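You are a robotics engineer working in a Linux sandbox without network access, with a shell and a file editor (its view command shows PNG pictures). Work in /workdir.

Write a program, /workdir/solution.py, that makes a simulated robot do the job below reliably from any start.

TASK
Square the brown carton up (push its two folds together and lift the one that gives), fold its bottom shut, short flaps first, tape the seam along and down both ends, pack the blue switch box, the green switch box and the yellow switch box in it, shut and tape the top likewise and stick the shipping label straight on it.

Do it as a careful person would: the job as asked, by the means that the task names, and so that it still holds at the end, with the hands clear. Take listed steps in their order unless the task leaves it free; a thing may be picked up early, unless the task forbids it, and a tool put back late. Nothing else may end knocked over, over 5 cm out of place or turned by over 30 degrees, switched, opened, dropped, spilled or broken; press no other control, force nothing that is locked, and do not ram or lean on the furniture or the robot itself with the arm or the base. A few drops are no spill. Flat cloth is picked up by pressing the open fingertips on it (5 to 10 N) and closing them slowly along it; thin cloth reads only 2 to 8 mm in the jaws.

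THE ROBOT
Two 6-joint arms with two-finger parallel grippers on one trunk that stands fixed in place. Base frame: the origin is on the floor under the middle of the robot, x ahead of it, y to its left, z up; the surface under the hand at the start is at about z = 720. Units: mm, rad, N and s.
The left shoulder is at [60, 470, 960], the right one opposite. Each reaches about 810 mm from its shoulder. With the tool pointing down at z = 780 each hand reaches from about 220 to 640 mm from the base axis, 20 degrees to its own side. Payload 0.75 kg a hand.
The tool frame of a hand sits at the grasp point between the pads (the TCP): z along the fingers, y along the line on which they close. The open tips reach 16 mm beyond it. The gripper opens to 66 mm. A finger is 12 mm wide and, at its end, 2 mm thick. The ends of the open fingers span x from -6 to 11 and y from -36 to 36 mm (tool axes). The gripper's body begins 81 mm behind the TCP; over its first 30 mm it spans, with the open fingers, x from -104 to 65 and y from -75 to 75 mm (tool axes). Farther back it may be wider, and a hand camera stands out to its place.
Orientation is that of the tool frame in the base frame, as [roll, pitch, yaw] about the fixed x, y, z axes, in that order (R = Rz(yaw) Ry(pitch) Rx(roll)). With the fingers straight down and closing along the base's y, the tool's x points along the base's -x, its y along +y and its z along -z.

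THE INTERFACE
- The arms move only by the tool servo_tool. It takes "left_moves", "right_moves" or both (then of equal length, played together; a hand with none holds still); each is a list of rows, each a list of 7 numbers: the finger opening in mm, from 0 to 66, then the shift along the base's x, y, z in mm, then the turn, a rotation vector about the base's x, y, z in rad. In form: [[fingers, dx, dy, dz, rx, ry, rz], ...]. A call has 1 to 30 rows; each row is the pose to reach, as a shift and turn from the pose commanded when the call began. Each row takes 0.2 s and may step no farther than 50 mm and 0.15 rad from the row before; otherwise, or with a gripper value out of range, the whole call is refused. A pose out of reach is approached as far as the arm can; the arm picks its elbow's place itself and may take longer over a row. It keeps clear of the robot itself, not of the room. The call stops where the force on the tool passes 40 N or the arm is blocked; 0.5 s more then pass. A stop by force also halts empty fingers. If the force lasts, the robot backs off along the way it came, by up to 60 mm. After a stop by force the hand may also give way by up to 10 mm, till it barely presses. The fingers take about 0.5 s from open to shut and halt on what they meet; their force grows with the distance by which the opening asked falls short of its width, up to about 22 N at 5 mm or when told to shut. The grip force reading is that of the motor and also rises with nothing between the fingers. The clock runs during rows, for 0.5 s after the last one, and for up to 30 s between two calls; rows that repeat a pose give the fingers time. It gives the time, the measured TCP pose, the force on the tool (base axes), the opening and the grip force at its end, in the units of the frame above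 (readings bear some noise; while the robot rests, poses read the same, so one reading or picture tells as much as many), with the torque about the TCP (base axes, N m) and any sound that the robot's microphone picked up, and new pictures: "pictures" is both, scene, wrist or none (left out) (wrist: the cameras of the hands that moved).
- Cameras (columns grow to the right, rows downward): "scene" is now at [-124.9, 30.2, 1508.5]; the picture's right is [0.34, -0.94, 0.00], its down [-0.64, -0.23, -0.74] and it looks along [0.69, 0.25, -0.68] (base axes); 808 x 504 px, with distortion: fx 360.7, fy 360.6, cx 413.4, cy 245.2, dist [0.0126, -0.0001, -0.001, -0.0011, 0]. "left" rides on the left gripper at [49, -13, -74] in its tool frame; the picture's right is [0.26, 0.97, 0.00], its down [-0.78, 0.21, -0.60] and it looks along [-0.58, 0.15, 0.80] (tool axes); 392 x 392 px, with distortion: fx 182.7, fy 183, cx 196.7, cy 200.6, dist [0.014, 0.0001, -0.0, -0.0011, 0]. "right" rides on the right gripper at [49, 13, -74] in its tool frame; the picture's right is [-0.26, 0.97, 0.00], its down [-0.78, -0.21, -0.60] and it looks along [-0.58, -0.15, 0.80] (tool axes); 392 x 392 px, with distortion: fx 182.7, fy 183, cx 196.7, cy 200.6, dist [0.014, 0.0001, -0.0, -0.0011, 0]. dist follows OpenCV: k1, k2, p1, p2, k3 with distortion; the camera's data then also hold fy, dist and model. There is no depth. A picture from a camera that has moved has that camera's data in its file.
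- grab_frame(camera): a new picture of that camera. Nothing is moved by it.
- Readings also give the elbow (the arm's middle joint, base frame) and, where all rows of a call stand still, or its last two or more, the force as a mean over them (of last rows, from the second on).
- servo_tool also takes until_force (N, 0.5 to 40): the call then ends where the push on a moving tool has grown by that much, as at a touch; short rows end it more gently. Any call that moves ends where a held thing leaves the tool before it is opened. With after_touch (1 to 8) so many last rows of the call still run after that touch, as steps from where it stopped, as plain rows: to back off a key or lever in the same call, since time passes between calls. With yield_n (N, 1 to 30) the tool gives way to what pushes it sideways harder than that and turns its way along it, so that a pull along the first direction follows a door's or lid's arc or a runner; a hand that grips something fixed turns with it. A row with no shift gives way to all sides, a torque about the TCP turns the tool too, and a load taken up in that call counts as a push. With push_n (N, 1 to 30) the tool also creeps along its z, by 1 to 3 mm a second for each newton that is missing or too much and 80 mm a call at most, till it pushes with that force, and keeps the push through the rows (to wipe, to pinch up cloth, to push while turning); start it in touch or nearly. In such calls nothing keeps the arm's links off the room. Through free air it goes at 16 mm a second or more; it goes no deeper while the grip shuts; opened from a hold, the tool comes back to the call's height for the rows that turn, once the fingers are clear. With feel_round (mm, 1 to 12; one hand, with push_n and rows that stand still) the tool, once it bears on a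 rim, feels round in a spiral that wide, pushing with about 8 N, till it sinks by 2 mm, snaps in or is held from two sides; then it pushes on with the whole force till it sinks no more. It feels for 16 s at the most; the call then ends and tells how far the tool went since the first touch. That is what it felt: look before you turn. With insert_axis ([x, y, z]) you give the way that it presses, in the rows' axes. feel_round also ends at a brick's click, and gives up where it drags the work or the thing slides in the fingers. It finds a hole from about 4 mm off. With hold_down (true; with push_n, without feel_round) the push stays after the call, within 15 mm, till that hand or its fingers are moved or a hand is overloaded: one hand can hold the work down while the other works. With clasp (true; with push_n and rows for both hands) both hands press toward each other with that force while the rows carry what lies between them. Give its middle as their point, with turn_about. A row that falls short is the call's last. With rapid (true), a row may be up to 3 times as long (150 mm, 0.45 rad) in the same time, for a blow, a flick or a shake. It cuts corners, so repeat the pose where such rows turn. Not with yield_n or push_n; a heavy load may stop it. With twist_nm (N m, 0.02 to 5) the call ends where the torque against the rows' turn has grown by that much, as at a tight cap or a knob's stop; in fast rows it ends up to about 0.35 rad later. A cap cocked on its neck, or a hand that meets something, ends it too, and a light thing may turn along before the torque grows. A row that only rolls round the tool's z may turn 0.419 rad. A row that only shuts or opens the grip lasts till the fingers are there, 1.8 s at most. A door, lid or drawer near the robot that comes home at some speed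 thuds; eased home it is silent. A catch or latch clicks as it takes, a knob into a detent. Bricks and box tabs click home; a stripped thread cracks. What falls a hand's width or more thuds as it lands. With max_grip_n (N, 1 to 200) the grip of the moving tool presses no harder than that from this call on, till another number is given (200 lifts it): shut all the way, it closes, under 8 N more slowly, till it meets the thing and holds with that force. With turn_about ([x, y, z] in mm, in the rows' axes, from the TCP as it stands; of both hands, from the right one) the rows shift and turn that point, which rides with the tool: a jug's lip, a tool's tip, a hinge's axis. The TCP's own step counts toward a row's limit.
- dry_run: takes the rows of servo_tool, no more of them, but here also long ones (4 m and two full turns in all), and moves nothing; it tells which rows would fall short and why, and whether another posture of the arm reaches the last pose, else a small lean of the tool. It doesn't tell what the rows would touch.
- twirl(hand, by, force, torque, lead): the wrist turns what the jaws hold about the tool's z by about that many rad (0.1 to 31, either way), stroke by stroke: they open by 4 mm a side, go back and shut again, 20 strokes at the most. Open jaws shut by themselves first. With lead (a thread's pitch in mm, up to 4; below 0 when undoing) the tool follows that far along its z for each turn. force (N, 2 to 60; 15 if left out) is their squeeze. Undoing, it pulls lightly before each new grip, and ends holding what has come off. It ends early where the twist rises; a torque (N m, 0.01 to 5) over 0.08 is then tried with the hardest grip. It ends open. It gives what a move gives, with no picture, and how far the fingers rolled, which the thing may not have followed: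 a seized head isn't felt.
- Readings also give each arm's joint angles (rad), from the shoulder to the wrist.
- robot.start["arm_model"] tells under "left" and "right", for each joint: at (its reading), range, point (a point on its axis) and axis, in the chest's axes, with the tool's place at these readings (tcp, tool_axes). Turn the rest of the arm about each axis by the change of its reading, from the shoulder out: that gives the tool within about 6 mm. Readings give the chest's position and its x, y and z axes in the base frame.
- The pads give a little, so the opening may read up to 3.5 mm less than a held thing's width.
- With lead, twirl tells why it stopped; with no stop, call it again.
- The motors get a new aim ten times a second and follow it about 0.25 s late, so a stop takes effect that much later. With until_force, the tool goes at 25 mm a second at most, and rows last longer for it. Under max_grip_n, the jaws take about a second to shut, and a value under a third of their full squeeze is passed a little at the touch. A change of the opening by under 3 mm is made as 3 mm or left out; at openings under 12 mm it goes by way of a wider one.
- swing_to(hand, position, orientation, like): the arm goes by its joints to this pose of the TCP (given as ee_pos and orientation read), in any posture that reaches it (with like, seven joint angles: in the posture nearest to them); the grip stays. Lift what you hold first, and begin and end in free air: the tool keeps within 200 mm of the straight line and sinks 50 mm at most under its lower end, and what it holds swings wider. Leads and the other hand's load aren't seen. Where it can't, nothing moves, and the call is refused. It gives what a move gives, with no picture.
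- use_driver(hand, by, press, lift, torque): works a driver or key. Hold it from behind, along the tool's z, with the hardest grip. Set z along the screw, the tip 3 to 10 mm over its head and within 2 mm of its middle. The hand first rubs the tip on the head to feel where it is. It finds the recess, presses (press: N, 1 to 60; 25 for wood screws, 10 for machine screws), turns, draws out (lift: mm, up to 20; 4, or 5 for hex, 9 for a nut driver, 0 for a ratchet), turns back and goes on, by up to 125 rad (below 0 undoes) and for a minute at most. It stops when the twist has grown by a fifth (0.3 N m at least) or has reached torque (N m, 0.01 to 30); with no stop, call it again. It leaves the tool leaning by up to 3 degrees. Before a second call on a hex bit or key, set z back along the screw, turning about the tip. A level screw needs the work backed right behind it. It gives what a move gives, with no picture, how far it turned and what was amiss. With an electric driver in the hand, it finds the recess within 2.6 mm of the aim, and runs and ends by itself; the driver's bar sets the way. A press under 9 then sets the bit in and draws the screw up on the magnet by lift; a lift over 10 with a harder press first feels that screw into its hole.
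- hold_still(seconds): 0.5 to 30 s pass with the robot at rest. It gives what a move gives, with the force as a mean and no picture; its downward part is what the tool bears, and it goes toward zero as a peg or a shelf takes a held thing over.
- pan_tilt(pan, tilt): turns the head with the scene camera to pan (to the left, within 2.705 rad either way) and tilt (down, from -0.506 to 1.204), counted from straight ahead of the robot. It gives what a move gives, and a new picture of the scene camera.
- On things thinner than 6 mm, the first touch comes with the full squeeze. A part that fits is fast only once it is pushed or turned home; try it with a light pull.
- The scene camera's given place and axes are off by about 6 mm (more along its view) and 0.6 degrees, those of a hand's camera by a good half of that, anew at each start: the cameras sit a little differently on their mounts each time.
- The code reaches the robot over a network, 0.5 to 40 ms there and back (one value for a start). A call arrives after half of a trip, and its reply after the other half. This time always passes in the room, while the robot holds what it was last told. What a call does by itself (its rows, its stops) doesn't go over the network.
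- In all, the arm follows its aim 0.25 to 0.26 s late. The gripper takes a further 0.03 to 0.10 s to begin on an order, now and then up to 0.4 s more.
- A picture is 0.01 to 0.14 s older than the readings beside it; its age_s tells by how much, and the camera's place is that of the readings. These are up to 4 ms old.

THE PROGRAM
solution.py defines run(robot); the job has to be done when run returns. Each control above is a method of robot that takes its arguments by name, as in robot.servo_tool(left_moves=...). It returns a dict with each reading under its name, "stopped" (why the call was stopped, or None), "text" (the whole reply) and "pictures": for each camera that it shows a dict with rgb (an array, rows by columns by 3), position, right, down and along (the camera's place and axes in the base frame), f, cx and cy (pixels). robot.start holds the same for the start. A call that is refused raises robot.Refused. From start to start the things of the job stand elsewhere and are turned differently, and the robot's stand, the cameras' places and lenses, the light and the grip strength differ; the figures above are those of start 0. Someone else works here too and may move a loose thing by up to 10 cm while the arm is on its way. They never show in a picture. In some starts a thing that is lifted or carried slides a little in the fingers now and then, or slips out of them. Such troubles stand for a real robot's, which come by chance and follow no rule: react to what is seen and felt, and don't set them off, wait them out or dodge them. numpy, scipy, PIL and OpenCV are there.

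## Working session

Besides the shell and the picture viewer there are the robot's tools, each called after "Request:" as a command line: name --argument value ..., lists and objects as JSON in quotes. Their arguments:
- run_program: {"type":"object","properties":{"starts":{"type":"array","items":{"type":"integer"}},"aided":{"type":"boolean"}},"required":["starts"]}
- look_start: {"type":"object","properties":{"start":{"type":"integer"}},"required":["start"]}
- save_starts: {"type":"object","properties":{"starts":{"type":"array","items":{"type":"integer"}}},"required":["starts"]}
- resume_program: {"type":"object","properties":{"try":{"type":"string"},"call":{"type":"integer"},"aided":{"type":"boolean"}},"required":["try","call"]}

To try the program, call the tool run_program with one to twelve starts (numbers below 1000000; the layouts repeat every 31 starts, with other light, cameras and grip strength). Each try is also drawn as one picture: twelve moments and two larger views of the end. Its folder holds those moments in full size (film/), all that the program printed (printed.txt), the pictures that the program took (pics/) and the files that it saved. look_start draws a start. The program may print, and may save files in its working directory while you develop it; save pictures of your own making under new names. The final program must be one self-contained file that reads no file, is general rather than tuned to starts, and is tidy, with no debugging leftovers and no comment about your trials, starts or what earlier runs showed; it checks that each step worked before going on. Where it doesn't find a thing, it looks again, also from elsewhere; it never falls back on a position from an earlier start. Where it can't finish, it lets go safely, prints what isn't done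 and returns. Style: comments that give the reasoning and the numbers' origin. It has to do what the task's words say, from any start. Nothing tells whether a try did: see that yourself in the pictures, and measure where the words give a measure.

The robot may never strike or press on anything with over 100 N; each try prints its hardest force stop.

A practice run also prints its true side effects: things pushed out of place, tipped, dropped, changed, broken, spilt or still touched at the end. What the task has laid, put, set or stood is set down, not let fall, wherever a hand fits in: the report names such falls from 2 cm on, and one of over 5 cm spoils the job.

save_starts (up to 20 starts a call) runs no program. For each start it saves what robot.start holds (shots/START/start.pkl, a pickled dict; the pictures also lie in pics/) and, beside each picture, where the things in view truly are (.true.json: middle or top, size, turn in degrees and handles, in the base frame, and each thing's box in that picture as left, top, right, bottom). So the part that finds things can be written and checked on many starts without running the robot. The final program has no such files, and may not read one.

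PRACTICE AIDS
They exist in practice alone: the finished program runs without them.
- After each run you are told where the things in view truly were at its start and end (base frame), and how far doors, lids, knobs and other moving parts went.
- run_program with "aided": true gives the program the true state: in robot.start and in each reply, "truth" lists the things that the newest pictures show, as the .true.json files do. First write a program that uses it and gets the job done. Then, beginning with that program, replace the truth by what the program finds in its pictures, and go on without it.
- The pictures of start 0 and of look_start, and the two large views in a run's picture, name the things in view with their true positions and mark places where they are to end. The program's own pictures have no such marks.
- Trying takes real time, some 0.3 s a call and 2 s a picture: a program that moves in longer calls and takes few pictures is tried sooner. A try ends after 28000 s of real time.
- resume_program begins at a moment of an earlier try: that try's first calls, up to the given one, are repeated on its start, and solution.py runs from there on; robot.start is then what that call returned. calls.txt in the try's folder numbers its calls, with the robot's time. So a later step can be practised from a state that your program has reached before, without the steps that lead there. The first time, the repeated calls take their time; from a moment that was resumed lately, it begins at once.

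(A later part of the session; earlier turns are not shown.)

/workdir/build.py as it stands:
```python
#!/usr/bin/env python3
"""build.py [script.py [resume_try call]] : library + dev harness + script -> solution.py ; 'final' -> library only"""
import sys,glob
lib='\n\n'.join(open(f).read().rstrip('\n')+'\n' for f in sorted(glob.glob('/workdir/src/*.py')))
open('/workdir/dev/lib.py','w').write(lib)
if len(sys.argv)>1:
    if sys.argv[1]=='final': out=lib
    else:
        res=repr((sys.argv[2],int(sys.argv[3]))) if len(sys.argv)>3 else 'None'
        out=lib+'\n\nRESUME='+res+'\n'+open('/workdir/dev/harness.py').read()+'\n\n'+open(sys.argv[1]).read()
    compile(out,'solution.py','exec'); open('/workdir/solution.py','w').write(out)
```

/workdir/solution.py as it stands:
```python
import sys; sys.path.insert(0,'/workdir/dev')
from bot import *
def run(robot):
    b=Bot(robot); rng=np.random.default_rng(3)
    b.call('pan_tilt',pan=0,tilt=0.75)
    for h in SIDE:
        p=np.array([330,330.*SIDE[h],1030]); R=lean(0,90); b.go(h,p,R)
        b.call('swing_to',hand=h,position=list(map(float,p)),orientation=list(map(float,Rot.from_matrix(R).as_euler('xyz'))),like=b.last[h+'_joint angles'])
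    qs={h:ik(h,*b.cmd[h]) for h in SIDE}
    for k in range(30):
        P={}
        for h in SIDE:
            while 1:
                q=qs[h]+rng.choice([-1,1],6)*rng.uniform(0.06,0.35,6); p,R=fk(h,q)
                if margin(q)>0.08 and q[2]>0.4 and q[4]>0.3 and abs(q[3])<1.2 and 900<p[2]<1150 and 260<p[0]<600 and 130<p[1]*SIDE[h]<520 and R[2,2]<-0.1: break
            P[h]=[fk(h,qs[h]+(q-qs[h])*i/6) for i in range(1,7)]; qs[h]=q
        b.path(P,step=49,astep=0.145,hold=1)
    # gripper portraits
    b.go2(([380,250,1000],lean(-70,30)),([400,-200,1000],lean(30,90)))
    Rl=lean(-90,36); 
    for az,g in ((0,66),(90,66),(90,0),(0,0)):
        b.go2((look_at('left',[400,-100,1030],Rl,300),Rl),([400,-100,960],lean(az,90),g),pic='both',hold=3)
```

```bash
cd /workdir; ls; wc -l src/*.py dev/*.py build.py; cat src/a_geom.py src/b_arm.py
```

```text
build.py
dev
mont.py
pics
runs
shots
solution.py
src
start0
summ.py
v
  138 src/a_geom.py
  187 src/b_arm.py
  189 src/c_vision.py
   50 src/d_things.py
   78 src/e_find.py
   83 dev/bot.py
   42 dev/cam.py
   95 dev/fit.py
   52 dev/harness.py
   56 dev/kin.py
  650 dev/lib.py
   21 dev/off.py
   17 dev/study.py
   27 dev/study2.py
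   35 dev/study3.py
   13 dev/study4.py
   17 dev/study5.py
    8 dev/t_find.py
   13 dev/truth0.py
   11 build.py
 1782 total
import cv2
import numpy as np
from scipy.spatial.transform import Rotation

cv2.setNumThreads(1)

# ----------------------------------------------------------------------------------------------
# Geometry.  Millimetres, radians and newtons in the base frame; a pose is (point, rotation).
# ----------------------------------------------------------------------------------------------
X, Y, Z = np.eye(3)
DEG = np.pi / 180
BENCH = 720.0                      # height of the bench top


def vec(*values):
    return np.array(values, float)


def norm(v):
    return float(np.linalg.norm(v))


def unit(v):
    return np.asarray(v, float) / norm(v)


def wrap(angle, period=2 * np.pi):
    return (angle + period / 2) % period - period / 2


def rot_x(a):
    c, s = np.cos(a), np.sin(a)
    return np.array([[1, 0, 0], [0, c, -s], [0, s, c]])


def rot_y(a):
    c, s = np.cos(a), np.sin(a)
    return np.array([[c, 0, s], [0, 1, 0], [-s, 0, c]])


def rot_z(a):
    c, s = np.cos(a), np.sin(a)
    return np.array([[c, -s, 0], [s, c, 0], [0, 0, 1]])


def from_rotvec(v):
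    return cv2.Rodrigues(np.asarray(v, float))[0]


def to_rotvec(R):
    return Rotation.from_matrix(R).as_rotvec()


def from_rpy(rpy):
    return rot_z(rpy[2]) @ rot_y(rpy[1]) @ rot_x(rpy[0])


def heading(v):
    return float(np.arctan2(v[1], v[0]))


def level(angle):
    """The level unit vector with this heading."""
    return vec(np.cos(angle), np.sin(angle), 0)


def compose(a, b):
    return a[0] + a[1] @ b[0], a[1] @ b[1]


def invert(a):
    return -a[1].T @ a[0], a[1].T


# ----------------------------------------------------------------------------------------------
# The arms.  Link lengths and joint ranges are those of robot.start["arm_model"].
# ----------------------------------------------------------------------------------------------
SIDE = {"left": 1, "right": -1}
UPPER_ARM, FOREARM, HAND = vec(59.55, 0, 300), 300.0, 199.7
JOINT_LOW = vec(-3.054, -1.815, 0.035, -3.054, -1.833, -3.054)
JOINT_HIGH = vec(3.054, 1.222, 3.107, 3.054, 2.199, 3.054)
TOOL_IN_LINK = np.array([[0, 0, 1.0], [0, 1, 0], [-1, 0, 0]])
TIP = vec(2.5, 0, 16)              # middle of the shut fingers' ends, tool frame


def aim(azimuth, dip, roll=0.0):
    """Tool rotation, from degrees: the fingers point to azimuth and dip below the level; without
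    roll they close level and the hand's camera hangs underneath."""
    return rot_z(azimuth * DEG) @ rot_y(dip * DEG) @ rot_x(roll * DEG) @ TOOL_IN_LINK


def shoulder(side):
    return vec(60, 470 * SIDE[side], 960)


def chain(side, q):
    """TCP, tool rotation, and a point on and the direction of each joint's axis."""
    s, base = -SIDE[side], shoulder(side)
    waist = rot_z(s * q[0])
    upper = waist @ rot_y(q[1])
    fore = upper @ rot_y(q[2] - np.pi / 2)
    rolled = fore @ rot_x(s * q[3])
    hand = rolled @ rot_y(q[4])
    elbow = base + upper @ UPPER_ARM
    wrist = elbow + fore[:, 0] * FOREARM
    points = np.array([base, base, elbow, wrist, wrist, wrist])
    axes = np.array([s * Z, waist[:, 1], waist[:, 1], s * fore[:, 0], rolled[:, 1], s * hand[:, 0]])
    return wrist + hand[:, 0] * HAND, hand @ rot_x(s * q[5]) @ TOOL_IN_LINK, points, axes


def forward(side, q):
    return chain(side, q)[:2]


def inverse(side, p, R, near=None):
    """Elbow-up joint angles for a pose, in the wrist posture nearest to `near`; None out of reach."""
    s, upper = -SIDE[side], norm(UPPER_ARM)
    w = p - R[:, 2] * HAND - shoulder(side)
    d = norm(w)
    if not 30 < d < upper + FOREARM - 0.01:
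        return None
    kink = np.arctan2(UPPER_ARM[0], UPPER_ARM[2])
    lift = np.arctan2(np.hypot(w[0], w[1]), w[2]) - kink \
        - np.arccos((upper ** 2 + d ** 2 - FOREARM ** 2) / (2 * upper * d))
    bend = np.pi + kink - np.arccos((upper ** 2 + FOREARM ** 2 - d ** 2) / (2 * upper * FOREARM))
    M = (rot_z(heading(w)) @ rot_y(lift + bend - np.pi / 2)).T @ R @ TOOL_IN_LINK.T
    twist, roll = s * np.arctan2(M[1, 0], -M[2, 0]), s * np.arctan2(M[0, 1], M[0, 2])
    pitch = np.arccos(np.clip(M[0, 0], -1, 1))
    q = vec(s * heading(w), lift, bend, twist, pitch, roll)
    if near is None:
        return q
    flipped = vec(*q[:3], wrap(twist + np.pi), -pitch, wrap(roll + np.pi))
    return min(q, flipped, key=lambda c: np.abs(c - near).sum())


def joint_room(q):
    """How far the joints are from their nearest end; below 0 if the pose cannot be taken."""
    return -1.0 if q is None else float(np.minimum(q - JOINT_LOW, JOINT_HIGH - q).min())
# The joints are springs with dry friction.  Both were measured from commanded against read
# angles in free air; the link masses (kg) are those that explain the sag.
GIVE = vec(2.0, 2.2, 2.1, 4.0, 4.0, 4.0) * 1e-3        # rad for each N m
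STICK = vec(1.5, 3.5, 7.0, 3.5, 3.5, 3.0) * 1e-3       # rad by which a moving joint trails
STICK_PER_NM = vec(0, 1.3, 0, 0, 0, 0) * 1e-3
OPEN = 66.0


class Failed(Exception):
    """A step did not work and cannot be put right."""


class Arm:
    """One arm, in true coordinates: the readings' errors are constant joint offsets, which the
    survey finds, and sag and friction are added to each command beforehand."""

    def __init__(self, rig, side):
        self.rig, self.side = rig, side
        self.offset = np.zeros(6)          # true joint angles less those read
        self.mount = np.zeros(6)           # true camera place less the given one, tool frame
        self.goal = self.read()            # true joint angles last aimed at
        self.sent = forward(side, self.goal)   # the pose that the controller holds
        self.sense = np.zeros(6)           # which way each joint last moved, -1 to 1
        self.trim = np.zeros(6)            # correction found by settle()
        self.opening = OPEN
        self.load = None                   # (kg, centre in the tool frame) of a held thing

    def read(self):
        return np.delete(np.array(self.rig.reading[self.side + "_joint angles"], float), 2)

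    @property
    def pose(self):
        return forward(self.side, self.read() + self.offset)

    @property
    def target(self):
        return forward(self.side, self.goal)

    @property
    def tip(self):
        p, R = self.pose
        return p + R @ TIP

    @property
    def force(self):
        return np.array(self.rig.reading[self.side + "_ft_force"], float)

    @property
    def width(self):
        return float(self.rig.reading[self.side + "_grip_width"])

    def command(self, q, sense, push):
        """The pose to ask for so that the joints come to q and the tool pushes with `push`."""
        p, R, points, axes = chain(self.side, q)
        weights = [(0.8, 0.3 * points[1] + 0.7 * points[2], 2), (0.75, 0.4 * points[2] + 0.6 * points[3], 3),
                   (1.0, points[3] + R @ vec(-10, 0, 90), 6)]
        if self.load:
            weights.append((self.load[0], p + R @ self.load[1], 6))
        torque = (np.cross(p - points, -push) * axes).sum(1) / 1000
        for kg, centre, joints in weights:
            torque[:joints] += (np.cross(centre - points, -9.81 * kg * Z) * axes).sum(1)[:joints] / 1000
        lead = (STICK + STICK_PER_NM * np.abs(torque)) * sense - GIVE * torque + self.trim
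        return forward(self.side, np.clip(q - self.offset + lead, JOINT_LOW + 0.003, JOINT_HIGH - 0.003))

    def solve(self, p, R, near=None):
        q = inverse(self.side, np.asarray(p, float), R, self.goal if near is None else near)
        if q is None or joint_room(q - self.offset) < 0:
            raise Failed(f"the {self.side} hand cannot reach {np.round(p)}")
        return q


class Rig:
    """The robot: both arms, played together, and the cameras."""

    def __init__(self, robot):
        self.robot, self.reading = robot, robot.start
        self.left, self.right = Arm(self, "left"), Arm(self, "right")
        self.arms = (self.left, self.right)
        self.head = np.zeros(6)            # true place of the scene camera less the given one

    def call(self, name, **arguments):
        reply = getattr(self.robot, name)(**arguments)
        if "left_joint angles" in reply:
            self.reading = reply
        return reply

    def play(self, rows, push=None, rest=0, **options):
        """Play rows of (joint angles, opening), as many for each arm.  False if the robot stopped."""
        plans = {}
        for arm, steps in rows.items():
            force = np.zeros(3) if push is None else np.asarray(push.get(arm, np.zeros(3)), float)
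            q_before, sense, plans[arm] = arm.goal, arm.sense, []
            for q, opening in list(steps) + [steps[-1]] * rest:
                sense = np.clip(sense + (q - q_before) / 0.002, -1, 1)
                plans[arm].append((q, opening, sense, arm.command(q, sense, force)))
                q_before = q
        plans = self._within_step_limits(plans)
        count = len(next(iter(plans.values())))
        for first in range(0, count, 30):
            moves = {arm.side + "_moves": [
                [float(opening), *map(float, p - arm.sent[0]), *map(float, to_rotvec(R @ arm.sent[1].T))]
                for _, opening, _, (p, R) in plan[first:first + 30]] for arm, plan in plans.items()}
            stopped = self.call("servo_tool", **moves, **options)["stopped"]
            for arm, plan in plans.items():
                arm.goal, arm.opening, arm.sense, arm.sent = plan[first:first + 30][-1]
                if stopped:
                    arm.goal, arm.sent = arm.read() + arm.offset, forward(arm.side, arm.read())
                    arm.sense, arm.trim = np.zeros(6), np.zeros(6)
            if stopped:
                return False
        return True

    @staticmethod
    def _within_step_limits(plans):
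        """Split any row that the added corrections made longer than servo_tool allows."""
        result = {arm: [] for arm in plans}
        before = {arm: arm.sent for arm in plans}
        for row in zip(*plans.values()):
            steps = {arm: (entry[3][0] - before[arm][0], to_rotvec(entry[3][1] @ before[arm][1].T))
                     for arm, entry in zip(plans, row)}
            parts = 1 + int(max(max(norm(d) / 48, norm(v) / 0.14) for d, v in steps.values()))
            for arm, entry in zip(plans, row):
                (p, R), (d, v) = before[arm], steps[arm]
                result[arm] += [(*entry[:3], (p + d * k / parts, from_rotvec(v * k / parts) @ R))
                                for k in range(1, parts + 1)]
                before[arm] = entry[3]
        return result

    def move(self, paths, speed=150.0, **options):
        """Straight lines through poses, or (point, rotation, opening), as many for each arm."""
        rows = {arm: [] for arm in paths}
        now = {arm: (*arm.target, arm.opening, arm.goal) for arm in paths}
        for stage in zip(*paths.values()):
            legs = {arm: (np.asarray(to[0], float) - now[arm][0], to_rotvec(to[1] @ now[arm][1].T))
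                    for arm, to in zip(paths, stage)}
            # A row lasts 0.2 s; a turn counts as the way of a point 250 mm from its axis.
            count = max(1, *(int(np.ceil(max(norm(d), 250 * norm(v)) / (0.2 * speed) - 0.01))
                             for d, v in legs.values()))
            for arm, to in zip(paths, stage):
                (p, R, opening, q), (d, v) = now[arm], legs[arm]
                opening = to[2] if len(to) > 2 else opening
                for k in range(1, count + 1):
                    q = arm.solve(p + d * k / count, from_rotvec(v * k / count) @ R, q)
                    rows[arm].append((q, opening))
                now[arm] = (p + d, to[1], opening, q)
        return self.play(rows, **options)

    def swing(self, goals, **options):
        """Go by the joints to these angles: the way for large changes of posture."""
        count = 1
        for arm, q in goals.items():
            arm.trim = np.zeros(6)
            way = [forward(arm.side, arm.goal + (q - arm.goal) * k / 8) for k in range(9)]
            count = max(count, *(int(np.ceil(8 * max(norm(b[0] - a[0]) / 42, norm(to_rotvec(b[1] @ a[1].T)) / 0.13)))
                                 for a, b in zip(way, way[1:])), int(np.abs(q - arm.goal).max() / 0.15))
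        return self.play({arm: [(arm.goal + (q - arm.goal) * k / count, arm.opening) for k in range(1, count + 1)]
                          for arm, q in goals.items()}, **options)

    def settle(self, *arms, within=1.5):
        """In free air, work off what is left of the arms' error."""
        for _ in range(3):
            off = [arm for arm in arms if norm(arm.pose[0] - arm.target[0]) > within]
            if not off:
                return
            for arm in off:
                error = arm.goal - arm.read() - arm.offset
                wrong = np.abs(error) > 0.0012
                short = wrong & (error * arm.sense >= 0)
                arm.trim = np.clip(arm.trim + np.where(short, error, 0.5 * error * wrong), -0.02, 0.02)
                arm.sense = np.where(wrong, np.sign(error), arm.sense)
            self.play({arm: [(arm.goal, arm.opening)] for arm in off})

    def grip(self, arm, opening, **options):
        return self.play({arm: [(arm.goal, opening)]}, **options)

    def resync(self, arm):
        """servo_tool's rows count from a pose that it does not tell; swing_to sets that pose."""
        p, R = arm.command(arm.goal, arm.sense, np.zeros(3))
        self.call("swing_to", hand=arm.side, position=[float(v) for v in p],
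                  orientation=[float(v) for v in Rotation.from_matrix(R).as_euler("xyz")],
                  like=[float(v) for v in np.insert(arm.goal - arm.offset, 2, 0)])
        arm.sent = (p, R)

    def look(self, name="scene"):
        """A new picture, with its camera where it truly is."""
        picture = self.call("grab_frame", camera=name)["pictures"][name]
        return Camera(picture, self, name)
```

```bash
cd /workdir; cat src/c_vision.py src/d_things.py src/e_find.py
```

```text
# ----------------------------------------------------------------------------------------------
# Seeing.  Things are sets of blocks of known size; their outlines are fitted to colour edges.
# ----------------------------------------------------------------------------------------------
# Colour as (log R/G, log G/B), which shading hardly changes, and its spread over lights and cameras.
HUES = {"carton": ((0.22, 0.37), 0.13), "blue": ((-0.62, -0.68), 0.38), "green": ((-0.95, 0.62), 0.42),
        "yellow": ((0.22, 1.3), 0.5), "red": ((1.0, 0.12), 0.38), "roll": ((0.42, 0.72), 0.2)}


class Camera:
    """A picture and where it was taken from."""

    def __init__(self, picture, rig, name):
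        self.name, self.rgb, self.maps = name, picture["rgb"], {}
        self.focal, self.centre = vec(picture["f"], picture["fy"]), vec(picture["cx"], picture["cy"])
        self.lens = np.array(picture["dist"], float)
        u, _, v = np.linalg.svd(np.column_stack([picture["right"], picture["down"], picture["along"]]))
        self.given = (np.array(picture["position"], float), u @ v)
        if name == "scene":
            self.place(rig.head)
        else:
            arm = getattr(rig, name)
            self.joints = arm.read()
            self.in_tool = compose(invert(forward(name, self.joints)), self.given)
            self.place(arm.mount, arm.offset)

    def place(self, error, offset=None):
        """Put the camera where these errors of its mount and of the arm's joints have it."""
        p, R = self.given if offset is None else self.in_tool
        self.p, self.R = p + error[:3], from_rotvec(error[3:]) @ R
        if offset is not None:
            self.p, self.R = compose(forward(self.name, self.joints + offset), (self.p, self.R))
        return self

    def _distort(self, xy):
        x, y, (k1, k2, p1, p2, k3) = xy[..., 0], xy[..., 1], self.lens
        r2 = np.minimum(x * x + y * y, 9)
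        gain = 1 + r2 * (k1 + r2 * (k2 + r2 * k3))
        return np.stack([x * gain + 2 * p1 * x * y + p2 * (r2 + 2 * x * x),
                         y * gain + 2 * p2 * x * y + p1 * (r2 + 2 * y * y)], -1)

    def project(self, points):
        local = (np.asarray(points, float) - self.p) @ self.R
        return self._distort(local[..., :2] / np.maximum(local[..., 2:], 1e-3)) * self.focal + self.centre

    def rays(self, pixels):
        wanted = (np.asarray(pixels, float) - self.centre) / self.focal
        xy = wanted
        for _ in range(4):
            xy = xy + wanted - self._distort(xy)
        return np.concatenate([xy, np.ones_like(xy[..., :1])], -1) @ self.R.T

    def shows(self, pixels, rim=3):
        size = vec(*self.rgb.shape[1::-1])
        return ((pixels >= rim) & (pixels <= size - 1 - rim)).all(-1)

    def map(self, name):
        """Brightness ("light"), or how like a named colour each pixel is, from 0 to 1."""
        if name not in self.maps:
            if name == "light":
                result = self.rgb.max(2)
            elif name == "hue":
                logs = np.log(cv2.GaussianBlur(self.rgb.astype(np.float32), (0, 0), 0.6) + 8)
                result = logs[..., :2] - logs[..., 1:]
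            else:
                hue, spread = HUES[name]
                away = self.map("hue") - np.float32(hue)
                if name == "yellow":           # only too little blue sets it apart from brown
                    away = np.dstack([2.5 * away[..., 0], np.minimum(away[..., 1], 0)])
                result = np.clip(1.2 - np.linalg.norm(away, axis=-1) / (2 * spread), 0, 1)
            self.maps[name] = result.astype(np.float32)
        return self.maps[name]

    def sample(self, name, pixels):
        pixels = np.clip(pixels, -10, 2000).astype(np.float32)
        flat = pixels.ndim == 2
        values = cv2.remap(self.map(name), pixels[None] if flat else pixels, None, cv2.INTER_LINEAR)
        return values[0] if flat else values

    def at(self, name, points):
        return self.sample(name, self.project(points))


class Shape:
    """Blocks of one colour: centres, and axes as columns that are half a side long."""

    def __init__(self, colour, centres, axes):
        self.colour, self.centres, self.axes = colour, np.array(centres, float), np.array(axes, float)

    def posed(self, pose):
        return Shape(self.colour, pose[0] + self.centres @ pose[1].T, pose[1] @ self.axes)

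    def points(self, block, local):
        return self.centres[block] + np.einsum("nij,nj->ni", self.axes[block], local)

    def depth(self, origin, rays):
        """How far along each ray the shape is met; infinite where it is missed."""
        back = np.linalg.inv(self.axes)
        start = np.einsum("nij,nj->ni", back, origin - self.centres)
        way = np.einsum("nij,mj->mni", back, rays)
        way = np.where(np.abs(way) < 1e-12, 1e-12, way)
        a, b = (-1 - start) / way, (1 - start) / way
        enter, leave = np.minimum(a, b).max(-1), np.maximum(a, b).min(-1)
        return np.where((enter < leave) & (enter > 0), enter, np.inf).min(1)

    def outline(self, camera, spacing=8.0):
        """Points of the outline in the picture: their block, place in it, pixel and outward normal."""
        blocks, places, tangents = [], [], []
        eyes = np.linalg.solve(self.axes, (camera.p - self.centres)[..., None])[..., 0]
        for n, eye in enumerate(eyes):
            for k, i, j in ((0, 1, 2), (1, 2, 0), (2, 0, 1)):
                half = norm(self.axes[n][:, k])
                count = int(2 * half / spacing)
                for si, sj in ((1, 1), (1, -1), (-1, 1), (-1, -1)):
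                    if count and (si * eye[i] > 1) != (sj * eye[j] > 1):
                        local = np.empty((count, 3))
                        local[:, k], local[:, i], local[:, j] = (np.arange(count) + 0.5) / count * 2 - 1, si, sj
                        blocks += [n] * count
                        places.append(local)
                        tangents.append(np.tile(self.axes[n][:, k] / half, (count, 1)))
        blocks, places = np.array(blocks), np.vstack(places)
        points = self.points(blocks, places)
        pixels = camera.project(points)
        normals = (camera.project(points + np.vstack(tangents)) - pixels)[:, ::-1] * (1, -1)
        inward = camera.project(points + 0.01 * (self.centres[blocks] - points)) - pixels
        normals *= (-np.sign((inward * normals).sum(1)) / (np.linalg.norm(normals, axis=1) + 1e-9))[:, None]
        keep = ((points - camera.p) @ camera.R[:, 2] > 20) & camera.shows(pixels)
        for out in (0.15, 2.5):            # an edge with more of the shape just beyond it shows no contrast
            keep[keep] = np.isinf(self.depth(camera.p, camera.rays(pixels[keep] + out * normals[keep])))
        return blocks[keep], places[keep], pixels[keep], normals[keep]


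def block(colour, size, centre=(0, 0, 0)):
    return Shape(colour, [centre], [np.diag(size) / 2])


def find_edges(camera, colour, pixels, normals, reach):
    """Along each normal, where the colour ends.  Ends against black are the arms in the way."""
    steps = np.arange(-reach - 3, reach + 3.01, 0.5)
    line = pixels[:, None] + normals[:, None] * steps[None, :, None]
    light, shown = camera.sample("light", line), camera.shows(line, 0)
    kernel = np.float32([[0.4, 0.6, 0.8, 1, 1, 1, 0, -1, -1, -1, -0.8, -0.6, -0.4]]) / 4.8
    drop = cv2.filter2D(camera.sample(colour, line), -1, kernel)[:, 6:-6]
    drop = drop * shown[:, 12:] * shown[:, :-12]
    if colour != "dark":
        drop = drop * (light[:, 12:] > np.maximum(0.5 * light[:, :-12], 45))
    steps = steps[6:-6]
    best = np.argmax(drop * (1 - 0.4 * (steps / reach) ** 2), 1)
    inner, row = np.clip(best, 1, len(steps) - 2), np.arange(len(best))
    a, b, c = drop[row, inner - 1], drop[row, inner], drop[row, inner + 1]
    fine = np.clip(0.5 * (a - c) / np.minimum(a - 2 * b + c, -1e-6), -1, 1)
    return steps[inner] + 0.5 * fine, (b > 0.25) & (best == inner) & (a > 0) & (c > 0)


class Fit:
    """Adjusts numbers till the outlines of scene(numbers), a list of (camera, shape), lie on the
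    pictures' edges.  `spread` is how far each number may well be from `prior`."""

    def __init__(self, scene, start, spread, reaches=(16, 10, 6, 4, 3), prior=None, spacing=8.0):
        x, spread = np.array(start, float), np.array(spread, float)
        prior = x.copy() if prior is None else np.array(prior, float)
        for reach in reaches:
            matches, self.expected = [], 0
            for camera, shape in scene(x):
                blocks, places, pixels, normals = shape.outline(camera, spacing)
                if len(pixels):
                    self.expected += len(pixels)
                    away, found = find_edges(camera, shape.colour, pixels, normals, reach)
                    pixels = pixels + normals * away[:, None]
                    blocks, places, pixels, normals = blocks[found], places[found], pixels[found], normals[found]
                matches.append((blocks, places, pixels, normals))

            def misses(numbers):
                return np.concatenate([((camera.project(shape.points(b, local)) - pixels) * normals).sum(1)
                                       for (camera, shape), (b, local, pixels, normals) in zip(scene(numbers), matches)])

            miss = misses(x)
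            slope = np.stack([(misses(x + step * 1e-3) - miss) * 1e3 for step in np.diag(spread)], 1)
            scale, change = max(reach / 5, 0.6), np.zeros(len(x))
            for round_ in range(8):        # false matches fade out by their weights
                weight = (1 + ((miss + slope @ change) / (scale * (3 if round_ < 2 else 1.5))) ** 2) ** -2 / (2 * scale) ** 2
                normal = slope.T @ (slope * weight[:, None]) + np.eye(len(x))
                change = -np.linalg.solve(normal, slope.T @ (weight * miss) + (x - prior) / spread)
            x = x + change * spread
        self.x, self.matches = x, matches
        self.doubt = np.sqrt(np.diag(np.linalg.inv(normal))) * spread
        self.misses = miss + slope @ change
        self.hits = int((np.abs(self.misses) < 1.2).sum())
        self.share = self.hits / max(self.expected, 1)
        scene(x)
# ----------------------------------------------------------------------------------------------
# The things of the job, with the sizes measured on them.
# ----------------------------------------------------------------------------------------------
# Carton frame: origin in the middle of the front wall (the long wall that lies on the bench at
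# first), x along it toward the right wall, y toward the top, z toward the back wall.
LENGTH, WIDTH, HEIGHT, FLAP, CARD = 220.0, 160.0, 102.0, 80.0, 3.5
FLAT = 2 * DEG                     # corner angle of the folded carton; squared it is 90 degrees
FRONT, LEFT, BACK, RIGHT = range(4)
BOX = vec(115, 52, 46)
BOXES = ("blue", "green", "yellow")


def carton_walls(corner):
    """Middle, direction, inward normal, half length and half height of each wall.  The short
    flaps are creased 4 mm lower than the long ones, which close over them."""
    along, inward = vec(np.cos(corner), 0, np.sin(corner)), vec(np.sin(corner), 0, -np.cos(corner))
    layer = (Z - inward) * CARD / 2 * np.cos(corner)
    return [(np.zeros(3), X, Z, LENGTH / 2, HEIGHT / 2),
            (-LENGTH / 2 * X + WIDTH / 2 * along + layer, along, inward, WIDTH / 2, HEIGHT / 2 - 4),
            (WIDTH * along + layer, X, -Z, LENGTH / 2, HEIGHT / 2),
            (LENGTH / 2 * X + WIDTH / 2 * along, along, -inward, WIDTH / 2, HEIGHT / 2 - 4)]


def carton_shape(corner, flaps=np.zeros(8)):
    """Flap angles count inward from in line with the wall: the bottom's four, then the top's."""
    walls = carton_walls(corner)
    centres = [middle for middle, *_ in walls]
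    axes = [np.column_stack([along * half, Y * high, inward * CARD / 2]) for _, along, inward, half, high in walls]
    for n, angle in enumerate(flaps):
        (middle, along, inward, half, high), end = walls[n % 4], Y * (1 if n > 3 else -1)
        out, face = end * np.cos(angle) + inward * np.sin(angle), inward * np.cos(angle) - end * np.sin(angle)
        centres.append(middle + end * high + out * FLAP / 2)
        axes.append(np.column_stack([along * (half - 3), out * FLAP / 2, face * CARD / 2]))
    return Shape("carton", centres, axes)


def on_bench(place, height=0.0):
    """The pose of (x, y, heading) at this height over the bench."""
    return vec(place[0], place[1], BENCH + height), rot_z(place[2])


def flat_shape(place):
    return FLAT_SHAPE.posed(on_bench(place, CARD / 2))


def box_shape(colour, place, lift=0.0):
    return block(colour, BOX).posed(on_bench(place, BOX[2] / 2 + lift))


FLAT_SHAPE = carton_shape(FLAT)
# ----------------------------------------------------------------------------------------------
# Finding things anywhere on the bench: templates are slid over a view from straight above.
# ----------------------------------------------------------------------------------------------
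AREA = ((120.0, 820.0), (-860.0, 560.0))       # x and y of all the bench that a hand can reach


def from_above(camera, name, height, cell):
    xs, ys = (np.arange(*span, cell) for span in AREA)
    return camera.at(name, np.stack([*np.meshgrid(xs, ys, indexing="ij"), np.full((len(xs), len(ys)), height)], -1))


def search(layers, template, radius, cell, angles):
    """Best (x, y, heading) and score.  template(u, v) gives a weight for each layer."""
    half = int(radius / cell)
    dx, dy = np.meshgrid(*[np.arange(-half, half + 1) * cell] * 2, indexing="ij")
    best = (-np.inf, None)
    for angle in angles:
        c, s = np.cos(angle), np.sin(angle)
        total = sum(cv2.filter2D(layer, -1, weights.astype(np.float32), borderType=cv2.BORDER_CONSTANT)
                    for layer, weights in zip(layers, template(c * dx + s * dy, c * dy - s * dx)))
        i, j = np.unravel_index(np.argmax(total), total.shape)
        if total[i, j] > best[0]:
            best = (float(total[i, j]), vec(AREA[0][0] + i * cell, AREA[1][0] + j * cell, angle))
    return best[1], best[0]


def rectangle(u, v, length, width):
    return ((np.abs(u) < length / 2) & (np.abs(v) < width / 2)).astype(float)


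def mean_of(mask):
    return mask / max(mask.sum(), 1)


def find_flat_carton(camera):
    """(x, y, heading) of the folded carton, or None."""
    cell, length, width = 5.0, LENGTH + WIDTH, HEIGHT + 2 * FLAP
    brown = from_above(camera, "carton", BENCH + 10, cell)
    # Black is the robot in front of the bench, and speaks neither for nor against.
    vote = (2 * np.clip(1.3 * brown, 0, 1) - 1) * (from_above(camera, "light", BENCH + 10, cell) > 85)

    def template(u, v):
        inside = rectangle(u, v, length, width)
        return [(2 * inside - rectangle(u, v, length + 40, width + 40)) / inside.sum()]

    middle, score = search([vote.astype(np.float32)], template, 265, cell, np.arange(0, 180, 3) * DEG)
    if score < 0.5:
        return None
    fits = []
    for angle in (middle[2], middle[2] - np.pi):
        start = vec(*(middle[:2] - WIDTH / 2 * level(angle)[:2]), angle)
        place = Fit(lambda x: [(camera, flat_shape(x))], start, (10, 10, 0.05), (8, 5, 3)).x
        # The dark slots between the flaps lie off the middle, and tell one end from the other.
        p, R = on_bench(place, 12)
        ys = np.r_[-125:-55:4, 55:125:4]
        light = camera.at("light", p + np.array([[(x, y, 0) for y in ys] for x in np.arange(34.0, 67)]) @ R.T).mean(1)
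        fits.append((light.min() / np.median(light), place))
    return min(fits, key=lambda f: f[0])[1]


def find_box(camera, colour):
    """(x, y, heading) of a switch box on the bench, or None: a coloured top with a pale label."""
    cell, top = 3.0, BENCH + BOX[2]
    coloured = from_above(camera, colour, top, cell)
    light = from_above(camera, "light", top, cell)
    pale = (np.linalg.norm(from_above(camera, "hue", top, cell) - 0.05, axis=-1) < 0.3) & (light > 90)

    def template(u, v):
        face, label = rectangle(u, v, BOX[0], BOX[1]), rectangle(u, v, 80, 40)
        ends = face * (np.abs(u) > 42)
        round_ = rectangle(u, v, BOX[0] + 40, BOX[1] + 40) - rectangle(u, v, BOX[0] + 8, BOX[1] + 8)
        return [mean_of(ends) + 0.4 * mean_of(face - label - ends > 0) - 0.6 * mean_of(label) - 0.8 * mean_of(round_),
                0.3 * mean_of(label) - 0.3 * mean_of(ends)]

    place, score = search([coloured, pale.astype(np.float32)], template, 95, cell, np.arange(0, 180, 6) * DEG)
    if score < 0.45:
        return None
    return Fit(lambda x: [(camera, box_shape(colour, x))], place, (6, 6, 0.08), (4, 3, 3), spacing=5).x
```

```bash
cd /workdir; cat build.py dev/harness.py dev/off.py dev/truth0.py dev/t_find.py mont.py; cat shots/0/pics/000_scene.true.json
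```

```text
#!/usr/bin/env python3
"""build.py [script.py [resume_try call]] : library + dev harness + script -> solution.py ; 'final' -> library only"""
import sys,glob
lib='\n\n'.join(open(f).read().rstrip('\n')+'\n' for f in sorted(glob.glob('/workdir/src/*.py')))
open('/workdir/dev/lib.py','w').write(lib)
if len(sys.argv)>1:
    if sys.argv[1]=='final': out=lib
    else:
        res=repr((sys.argv[2],int(sys.argv[3]))) if len(sys.argv)>3 else 'None'
        out=lib+'\n\nRESUME='+res+'\n'+open('/workdir/dev/harness.py').read()+'\n\n'+open(sys.argv[1]).read()
    compile(out,'solution.py','exec'); open('/workdir/solution.py','w').write(out)
import pickle as _pk, glob as _glob, os as _os, time as _time, traceback as _tb
np.set_printoptions(suppress=True,precision=1,linewidth=220)
def say(*a):
    with open('log.txt','a') as f: print(*a,file=f)
class DevRig(Rig):
    def __init__(s,robot):
        super().__init__(robot); s.n=0; s.mem={}; s.truth={}; s.pend=None; s.t0=_time.time()
        s.note(robot.start)
        if RESUME:
            f=sorted(_glob.glob(f'/workdir/runs/{RESUME[0]}*/state_{RESUME[1]:03d}.pkl'))[0]
            arms,s.head,s.mem=_pk.load(open(f,'rb')); s.n=RESUME[1]
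            for a,d in zip(s.arms,arms): a.__dict__.update(d)
    def note(s,r):
        for t in r.get('truth') or []: s.truth[t['name'].replace('brown carton','c').replace(' switch box','')]=dict(t,n=s.n)
    def state(s): return ([{k:v for k,v in a.__dict__.items() if k!='rig'} for a in s.arms],s.head,s.mem)
    def save(s): _pk.dump(s.state(),open(f'state_{s.n:03d}.pkl','wb'))
    def call(s,name,**kw):
        s.save(); r=super().call(name,**kw); s.n+=1; s.note(r); s.reply=r
        rec={k:v for k,v in r.items() if k not in('pictures',)}; rec.update(n=s.n,what=name,reading={k:v for k,v in s.reading.items() if k not in('pictures','text','truth','arm_model')})
        rec['cams']={c:{k:v for k,v in p.items() if k!='rgb'} for c,p in (r.get('pictures') or {}).items()}
        for c,p in (r.get('pictures') or {}).items(): cv2.imwrite(f'c{s.n:03d}_{c}.png',p['rgb'][:,:,::-1])
        with open('log.pkl','ab') as f: _pk.dump(rec,f)
        for l in r['text'].split('\n'):
            if 'sound' in l or 'heard' in l or 'short' in l or 'left the' in l: say('   !',l[:200])
        return r
    def play(s,rows,*a,**kw):
        ok=super().play(rows,*a,**kw)
        for arm in rows:
            p,R=arm.pose; t,T=arm.target
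            say(f"#{s.n} t{s.reading['time_s']} {arm.side[0]} tip{arm.tip} e{p-t} a{to_rotvec(R@T.T)/DEG} F{arm.force} w{arm.width}",(s.reply['stopped'] or '')[:90])
        s.save(); return ok
    def T(s,*names,fresh=True):
        o=[]
        for k,t in sorted(s.truth.items()):
            if (not names or any(k==n or (n[-1]=='*' and n[:-1] in k) for n in names)) and (not fresh or t['n']==s.n):
                if 'now' in t: o.append(f"{''.join(w[:2] for w in k.split()[1:3])}={t['now']:.0f}")
                else: o.append(f"{k}{[int(v) for v in t.get('centre',t.get('top'))]} yaw{t['yaw']:.0f} tilt{t.get('tilt')}")
        say(f'   T#{s.n}',' '.join(o))
    def snap(s,*cams):
        out=[s.look(c) for c in cams or ('scene',)]; return out[0]
def overlay(name,camera,shapes,fit=None,sc=2):
    im=cv2.resize(np.ascontiguousarray(camera.rgb[:,:,::-1]),None,fx=sc,fy=sc,interpolation=cv2.INTER_CUBIC)
    for sh in shapes:
        for u in sh.outline(camera,3)[2]: cv2.circle(im,tuple(int(v) for v in np.round((u+.5)*sc-.5)),0,(255,0,255),-1)
    if name: cv2.imwrite(name,im)
    return im
def run(robot):
    rig=DevRig(robot)
    try: main(rig)
    except Exception:
        say(_tb.format_exc()); print(_tb.format_exc()[-500:])
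    rig.save(); say('real time',round(_time.time()-rig.t0),'cpu',round(_time.process_time()))
"""offline helpers"""
from lib import *
import pickle,glob,json,types
RESUME=None
exec(open('/workdir/dev/harness.py').read())
say=print
def rundir(name): return sorted(glob.glob(f'/workdir/runs/{name}*'))[0]
def loadlog(name):
    d=rundir(name); L={}
    with open(d+'/log.pkl','rb') as f:
        while 1:
            try: r=pickle.load(f); L[r['n']]=r
            except EOFError: return L
def offrig(name,n,staten=None):
    d=rundir(name); r=loadlog(name)[n]; rig=Rig(types.SimpleNamespace(start=r['reading']))
    arms,rig.head,rig.mem=pickle.load(open(f'{d}/state_{staten or n:03d}.pkl','rb'))
    for a,s in zip(rig.arms,arms): a.__dict__.update(s)
    rig.cams={c:Camera(dict(v,rgb=cv2.imread(f'{d}/c{n:03d}_{c}.png')[:,:,::-1].copy()),rig,c) for c,v in r['cams'].items()}
    rig.rec=r; rig.truth={t['name'].replace('brown carton','c').replace(' switch box',''):t for t in r.get('truth') or []}
    return rig
def offcam(name,n,staten=None): return next(iter(offrig(name,n,staten).cams.values()))
import json,pickle,numpy as np
def start(s):
    T={}
    for c in ('scene','left','right'):
        for t in json.load(open(f'/workdir/shots/{s}/pics/000_{c}.true.json'))['things']: T[t['name']]=t
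    return pickle.load(open(f'/workdir/shots/{s}/start.pkl','rb')),T
def carton0(T):
    t=T['brown carton inside']; a=np.radians(t['yaw'])
    L=[T[k] for k in ('brown carton left wall','brown carton back wall') if k in T]
    if len(L)==2:
        d=np.array(L[1]['centre'])-L[0]['centre']; a=(a+np.arctan2(d[1],d[0])*2)/3
    c=np.array(t['top'],float)+45*np.array([-np.sin(a),np.cos(a),0]); c[2]=721.75
    return c,a
from off import *; from truth0 import *
import time
for s in range(31):
    d,T=start(s); rig=Rig(types.SimpleNamespace(start=d)); cam=Camera(d['pictures']['scene'],rig,'scene'); c0,a=carton0(T); t=time.time()
    p=find_flat_carton(cam); o=[None if p is None else vec(*(p[:2]-c0[:2]),wrap(p[2]-a)/DEG)]
    for n in BOXES:
        p=find_box(cam,n); b=T[n+' switch box']; o.append(None if p is None else vec(*(p[:2]-b['centre'][:2]),wrap(p[2]-b['yaw']*DEG,np.pi)/DEG))
    print(s,*o,round(time.time()-t,1))
#!/usr/bin/env python3
"""mont.py out cols scale files... (file[:x0,y0,x1,y1][@rot])"""
import sys,cv2,numpy as np,os
out,cols,sc=sys.argv[1],int(sys.argv[2]),float(sys.argv[3])
ims=[]
for f in sys.argv[4:]:
    rot=0
    if '@' in f: f,rot=f.split('@'); rot=int(rot)
    crop=None
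    if ':' in f: f,crop=f.split(':'); crop=[int(v) for v in crop.split(',')]
    im=cv2.imread(f)
    if im is None: print('missing',f); continue
    if crop: im=im[crop[1]:crop[3],crop[0]:crop[2]]
    im=np.ascontiguousarray(np.rot90(im,rot))
    im=cv2.resize(im,None,fx=sc,fy=sc,interpolation=cv2.INTER_CUBIC if sc>1 else cv2.INTER_AREA)
    cv2.putText(im,os.path.basename(f)[:-4],(3,12),cv2.FONT_HERSHEY_SIMPLEX,0.42,(0,255,255),1)
    ims.append(im)
H=max(i.shape[0] for i in ims);W=max(i.shape[1] for i in ims)
rows=(len(ims)+cols-1)//cols
M=np.zeros((H*rows,W*cols,3),np.uint8)
for k,i in enumerate(ims): M[k//cols*H:k//cols*H+i.shape[0],k%cols*W:k%cols*W+i.shape[1]]=i
cv2.imwrite(out,M)
{"time_s": 0.0, "things": [{"name": "brown carton", "centre": [428.0, -100.0, 722.0], "size": [220.0, 101.0, 4.0], "yaw": -90.0, "tilt": 0, "foot_top_z": [720.0, 723.0]}, {"name": "blue switch box", "centre": [423.0, 65.0, 743.0], "size": [115.0, 52.0, 46.0], "yaw": 2.0, "tilt": 0, "foot_top_z": [720.0, 766.0], "box": [462, 301, 493, 353]}, {"name": "brown carton inside", "top": [383.0, -100.0, 803.0], "size": [208.0, 148.0], "yaw": -90.0}, {"name": "green switch box", "centre": [389.0, 148.0, 743.0], "size": [115.0, 52.0, 46.0], "yaw": -177.0, "tilt": 0, "foot_top_z": [720.0, 766.0], "box": [425, 302, 458, 354]}, {"name": "yellow switch box", "centre": [426.0, 221.0, 743.0], "size": [115.0, 52.0, 46.0], "yaw": -176.0, "tilt": 0, "foot_top_z": [720.0, 766.0], "box": [404, 284, 435, 333]}, {"name": "shipping label", "centre": [583.0, 150.0, 795.0], "size": [76.0, 114.0, 0.0], "yaw": -90.0, "tilt": 0, "foot_top_z": [794.0, 796.0], "box": [444, 244, 481, 279]}, {"name": "brown carton left bottom flap", "centre": [341.0, -70.0, 728.0], "handles": [[308.0, -96.0, 729.0]], "moves": "turns", "axis":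 [0.0, -1.0, 0.03], "pivot": [381.0, -70.0, 728.0], "now": 0.0, "shut_open": [90.0, 0.0], "box": [489, 351, 564, 405]}, {"name": "brown carton front bottom flap", "centre": [337.0, -100.0, 722.0], "handles": [[304.0, -64.0, 722.0]], "moves": "turns", "axis": [0.0, 1.0, 0.0], "pivot": [377.0, -100.0, 722.0], "now": 0.0, "shut_open": [90.0, 0.0], "box": [489, 360, 590, 418]}, {"name": "brown carton left wall", "centre": [428.0, -70.0, 728.0], "moves": "turns", "axis": [-1.0, 0.0, 0.0], "pivot": [428.0, -150.0, 729.0], "now": 2.0, "shut_open": [90.0, 0.0], "box": [494, 321, 568, 372]}, {"name": "brown carton back bottom flap", "centre": [337.0, -260.0, 731.0], "handles": [[304.0, -296.0, 731.0]], "moves": "turns", "axis": [0.0, -1.0, 0.0], "pivot": [377.0, -260.0, 731.0], "now": 0.0, "shut_open": [90.0, 0.0], "box": [563, 374, 679, 447]}, {"name": "label feeder", "centre": [609.0, 150.0, 757.0], "size": [120.0, 118.0, 75.0], "yaw": -90.0, "tilt": 0, "foot_top_z": [720.0, 795.0], "box": [439, 238, 490, 290]}, {"name": "brown carton back wall", "centre": [428.0, -260.0, 731.0], "moves": "turns", "axis": [-1.0, 0.0, 0.0], "pivot": [428.0, -370.0, 729.0], "now": 178.0, "shut_open": [90.0, 0.0], "box": [564, 337, 674, 409]}, {"name": "brown carton left top flap", "centre": [515.0, -70.0, 728.0], "handles": [[548.0, -70.0, 728.0]], "moves": "turns", "axis": [0.0, 1.0, -0.03], "pivot": [475.0, -70.0, 728.0], "now": 0.0, "shut_open": [90.0, 0.0], "box": [503, 298, 568, 338]}, {"name": "brown carton front top flap", "centre": [519.0, -100.0, 722.0], "handles": [[552.0, -100.0, 722.0]], "moves": "turns", "axis": [0.0, -1.0, 0.0], "pivot": [479.0, -100.0, 722.0], "now": 0.0, "shut_open": [90.0, 0.0], "box": [566, 314, 570, 338]}, {"name": "brown carton back top flap", "centre": [519.0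, -260.0, 731.0], "handles": [[552.0, -260.0, 731.0]], "moves": "turns", "axis": [0.0, 1.0, 0.0], "pivot": [479.0, -260.0, 731.0], "now": 0.0, "shut_open": [90.0, 0.0], "box": [568, 312, 666, 365]}]}
```

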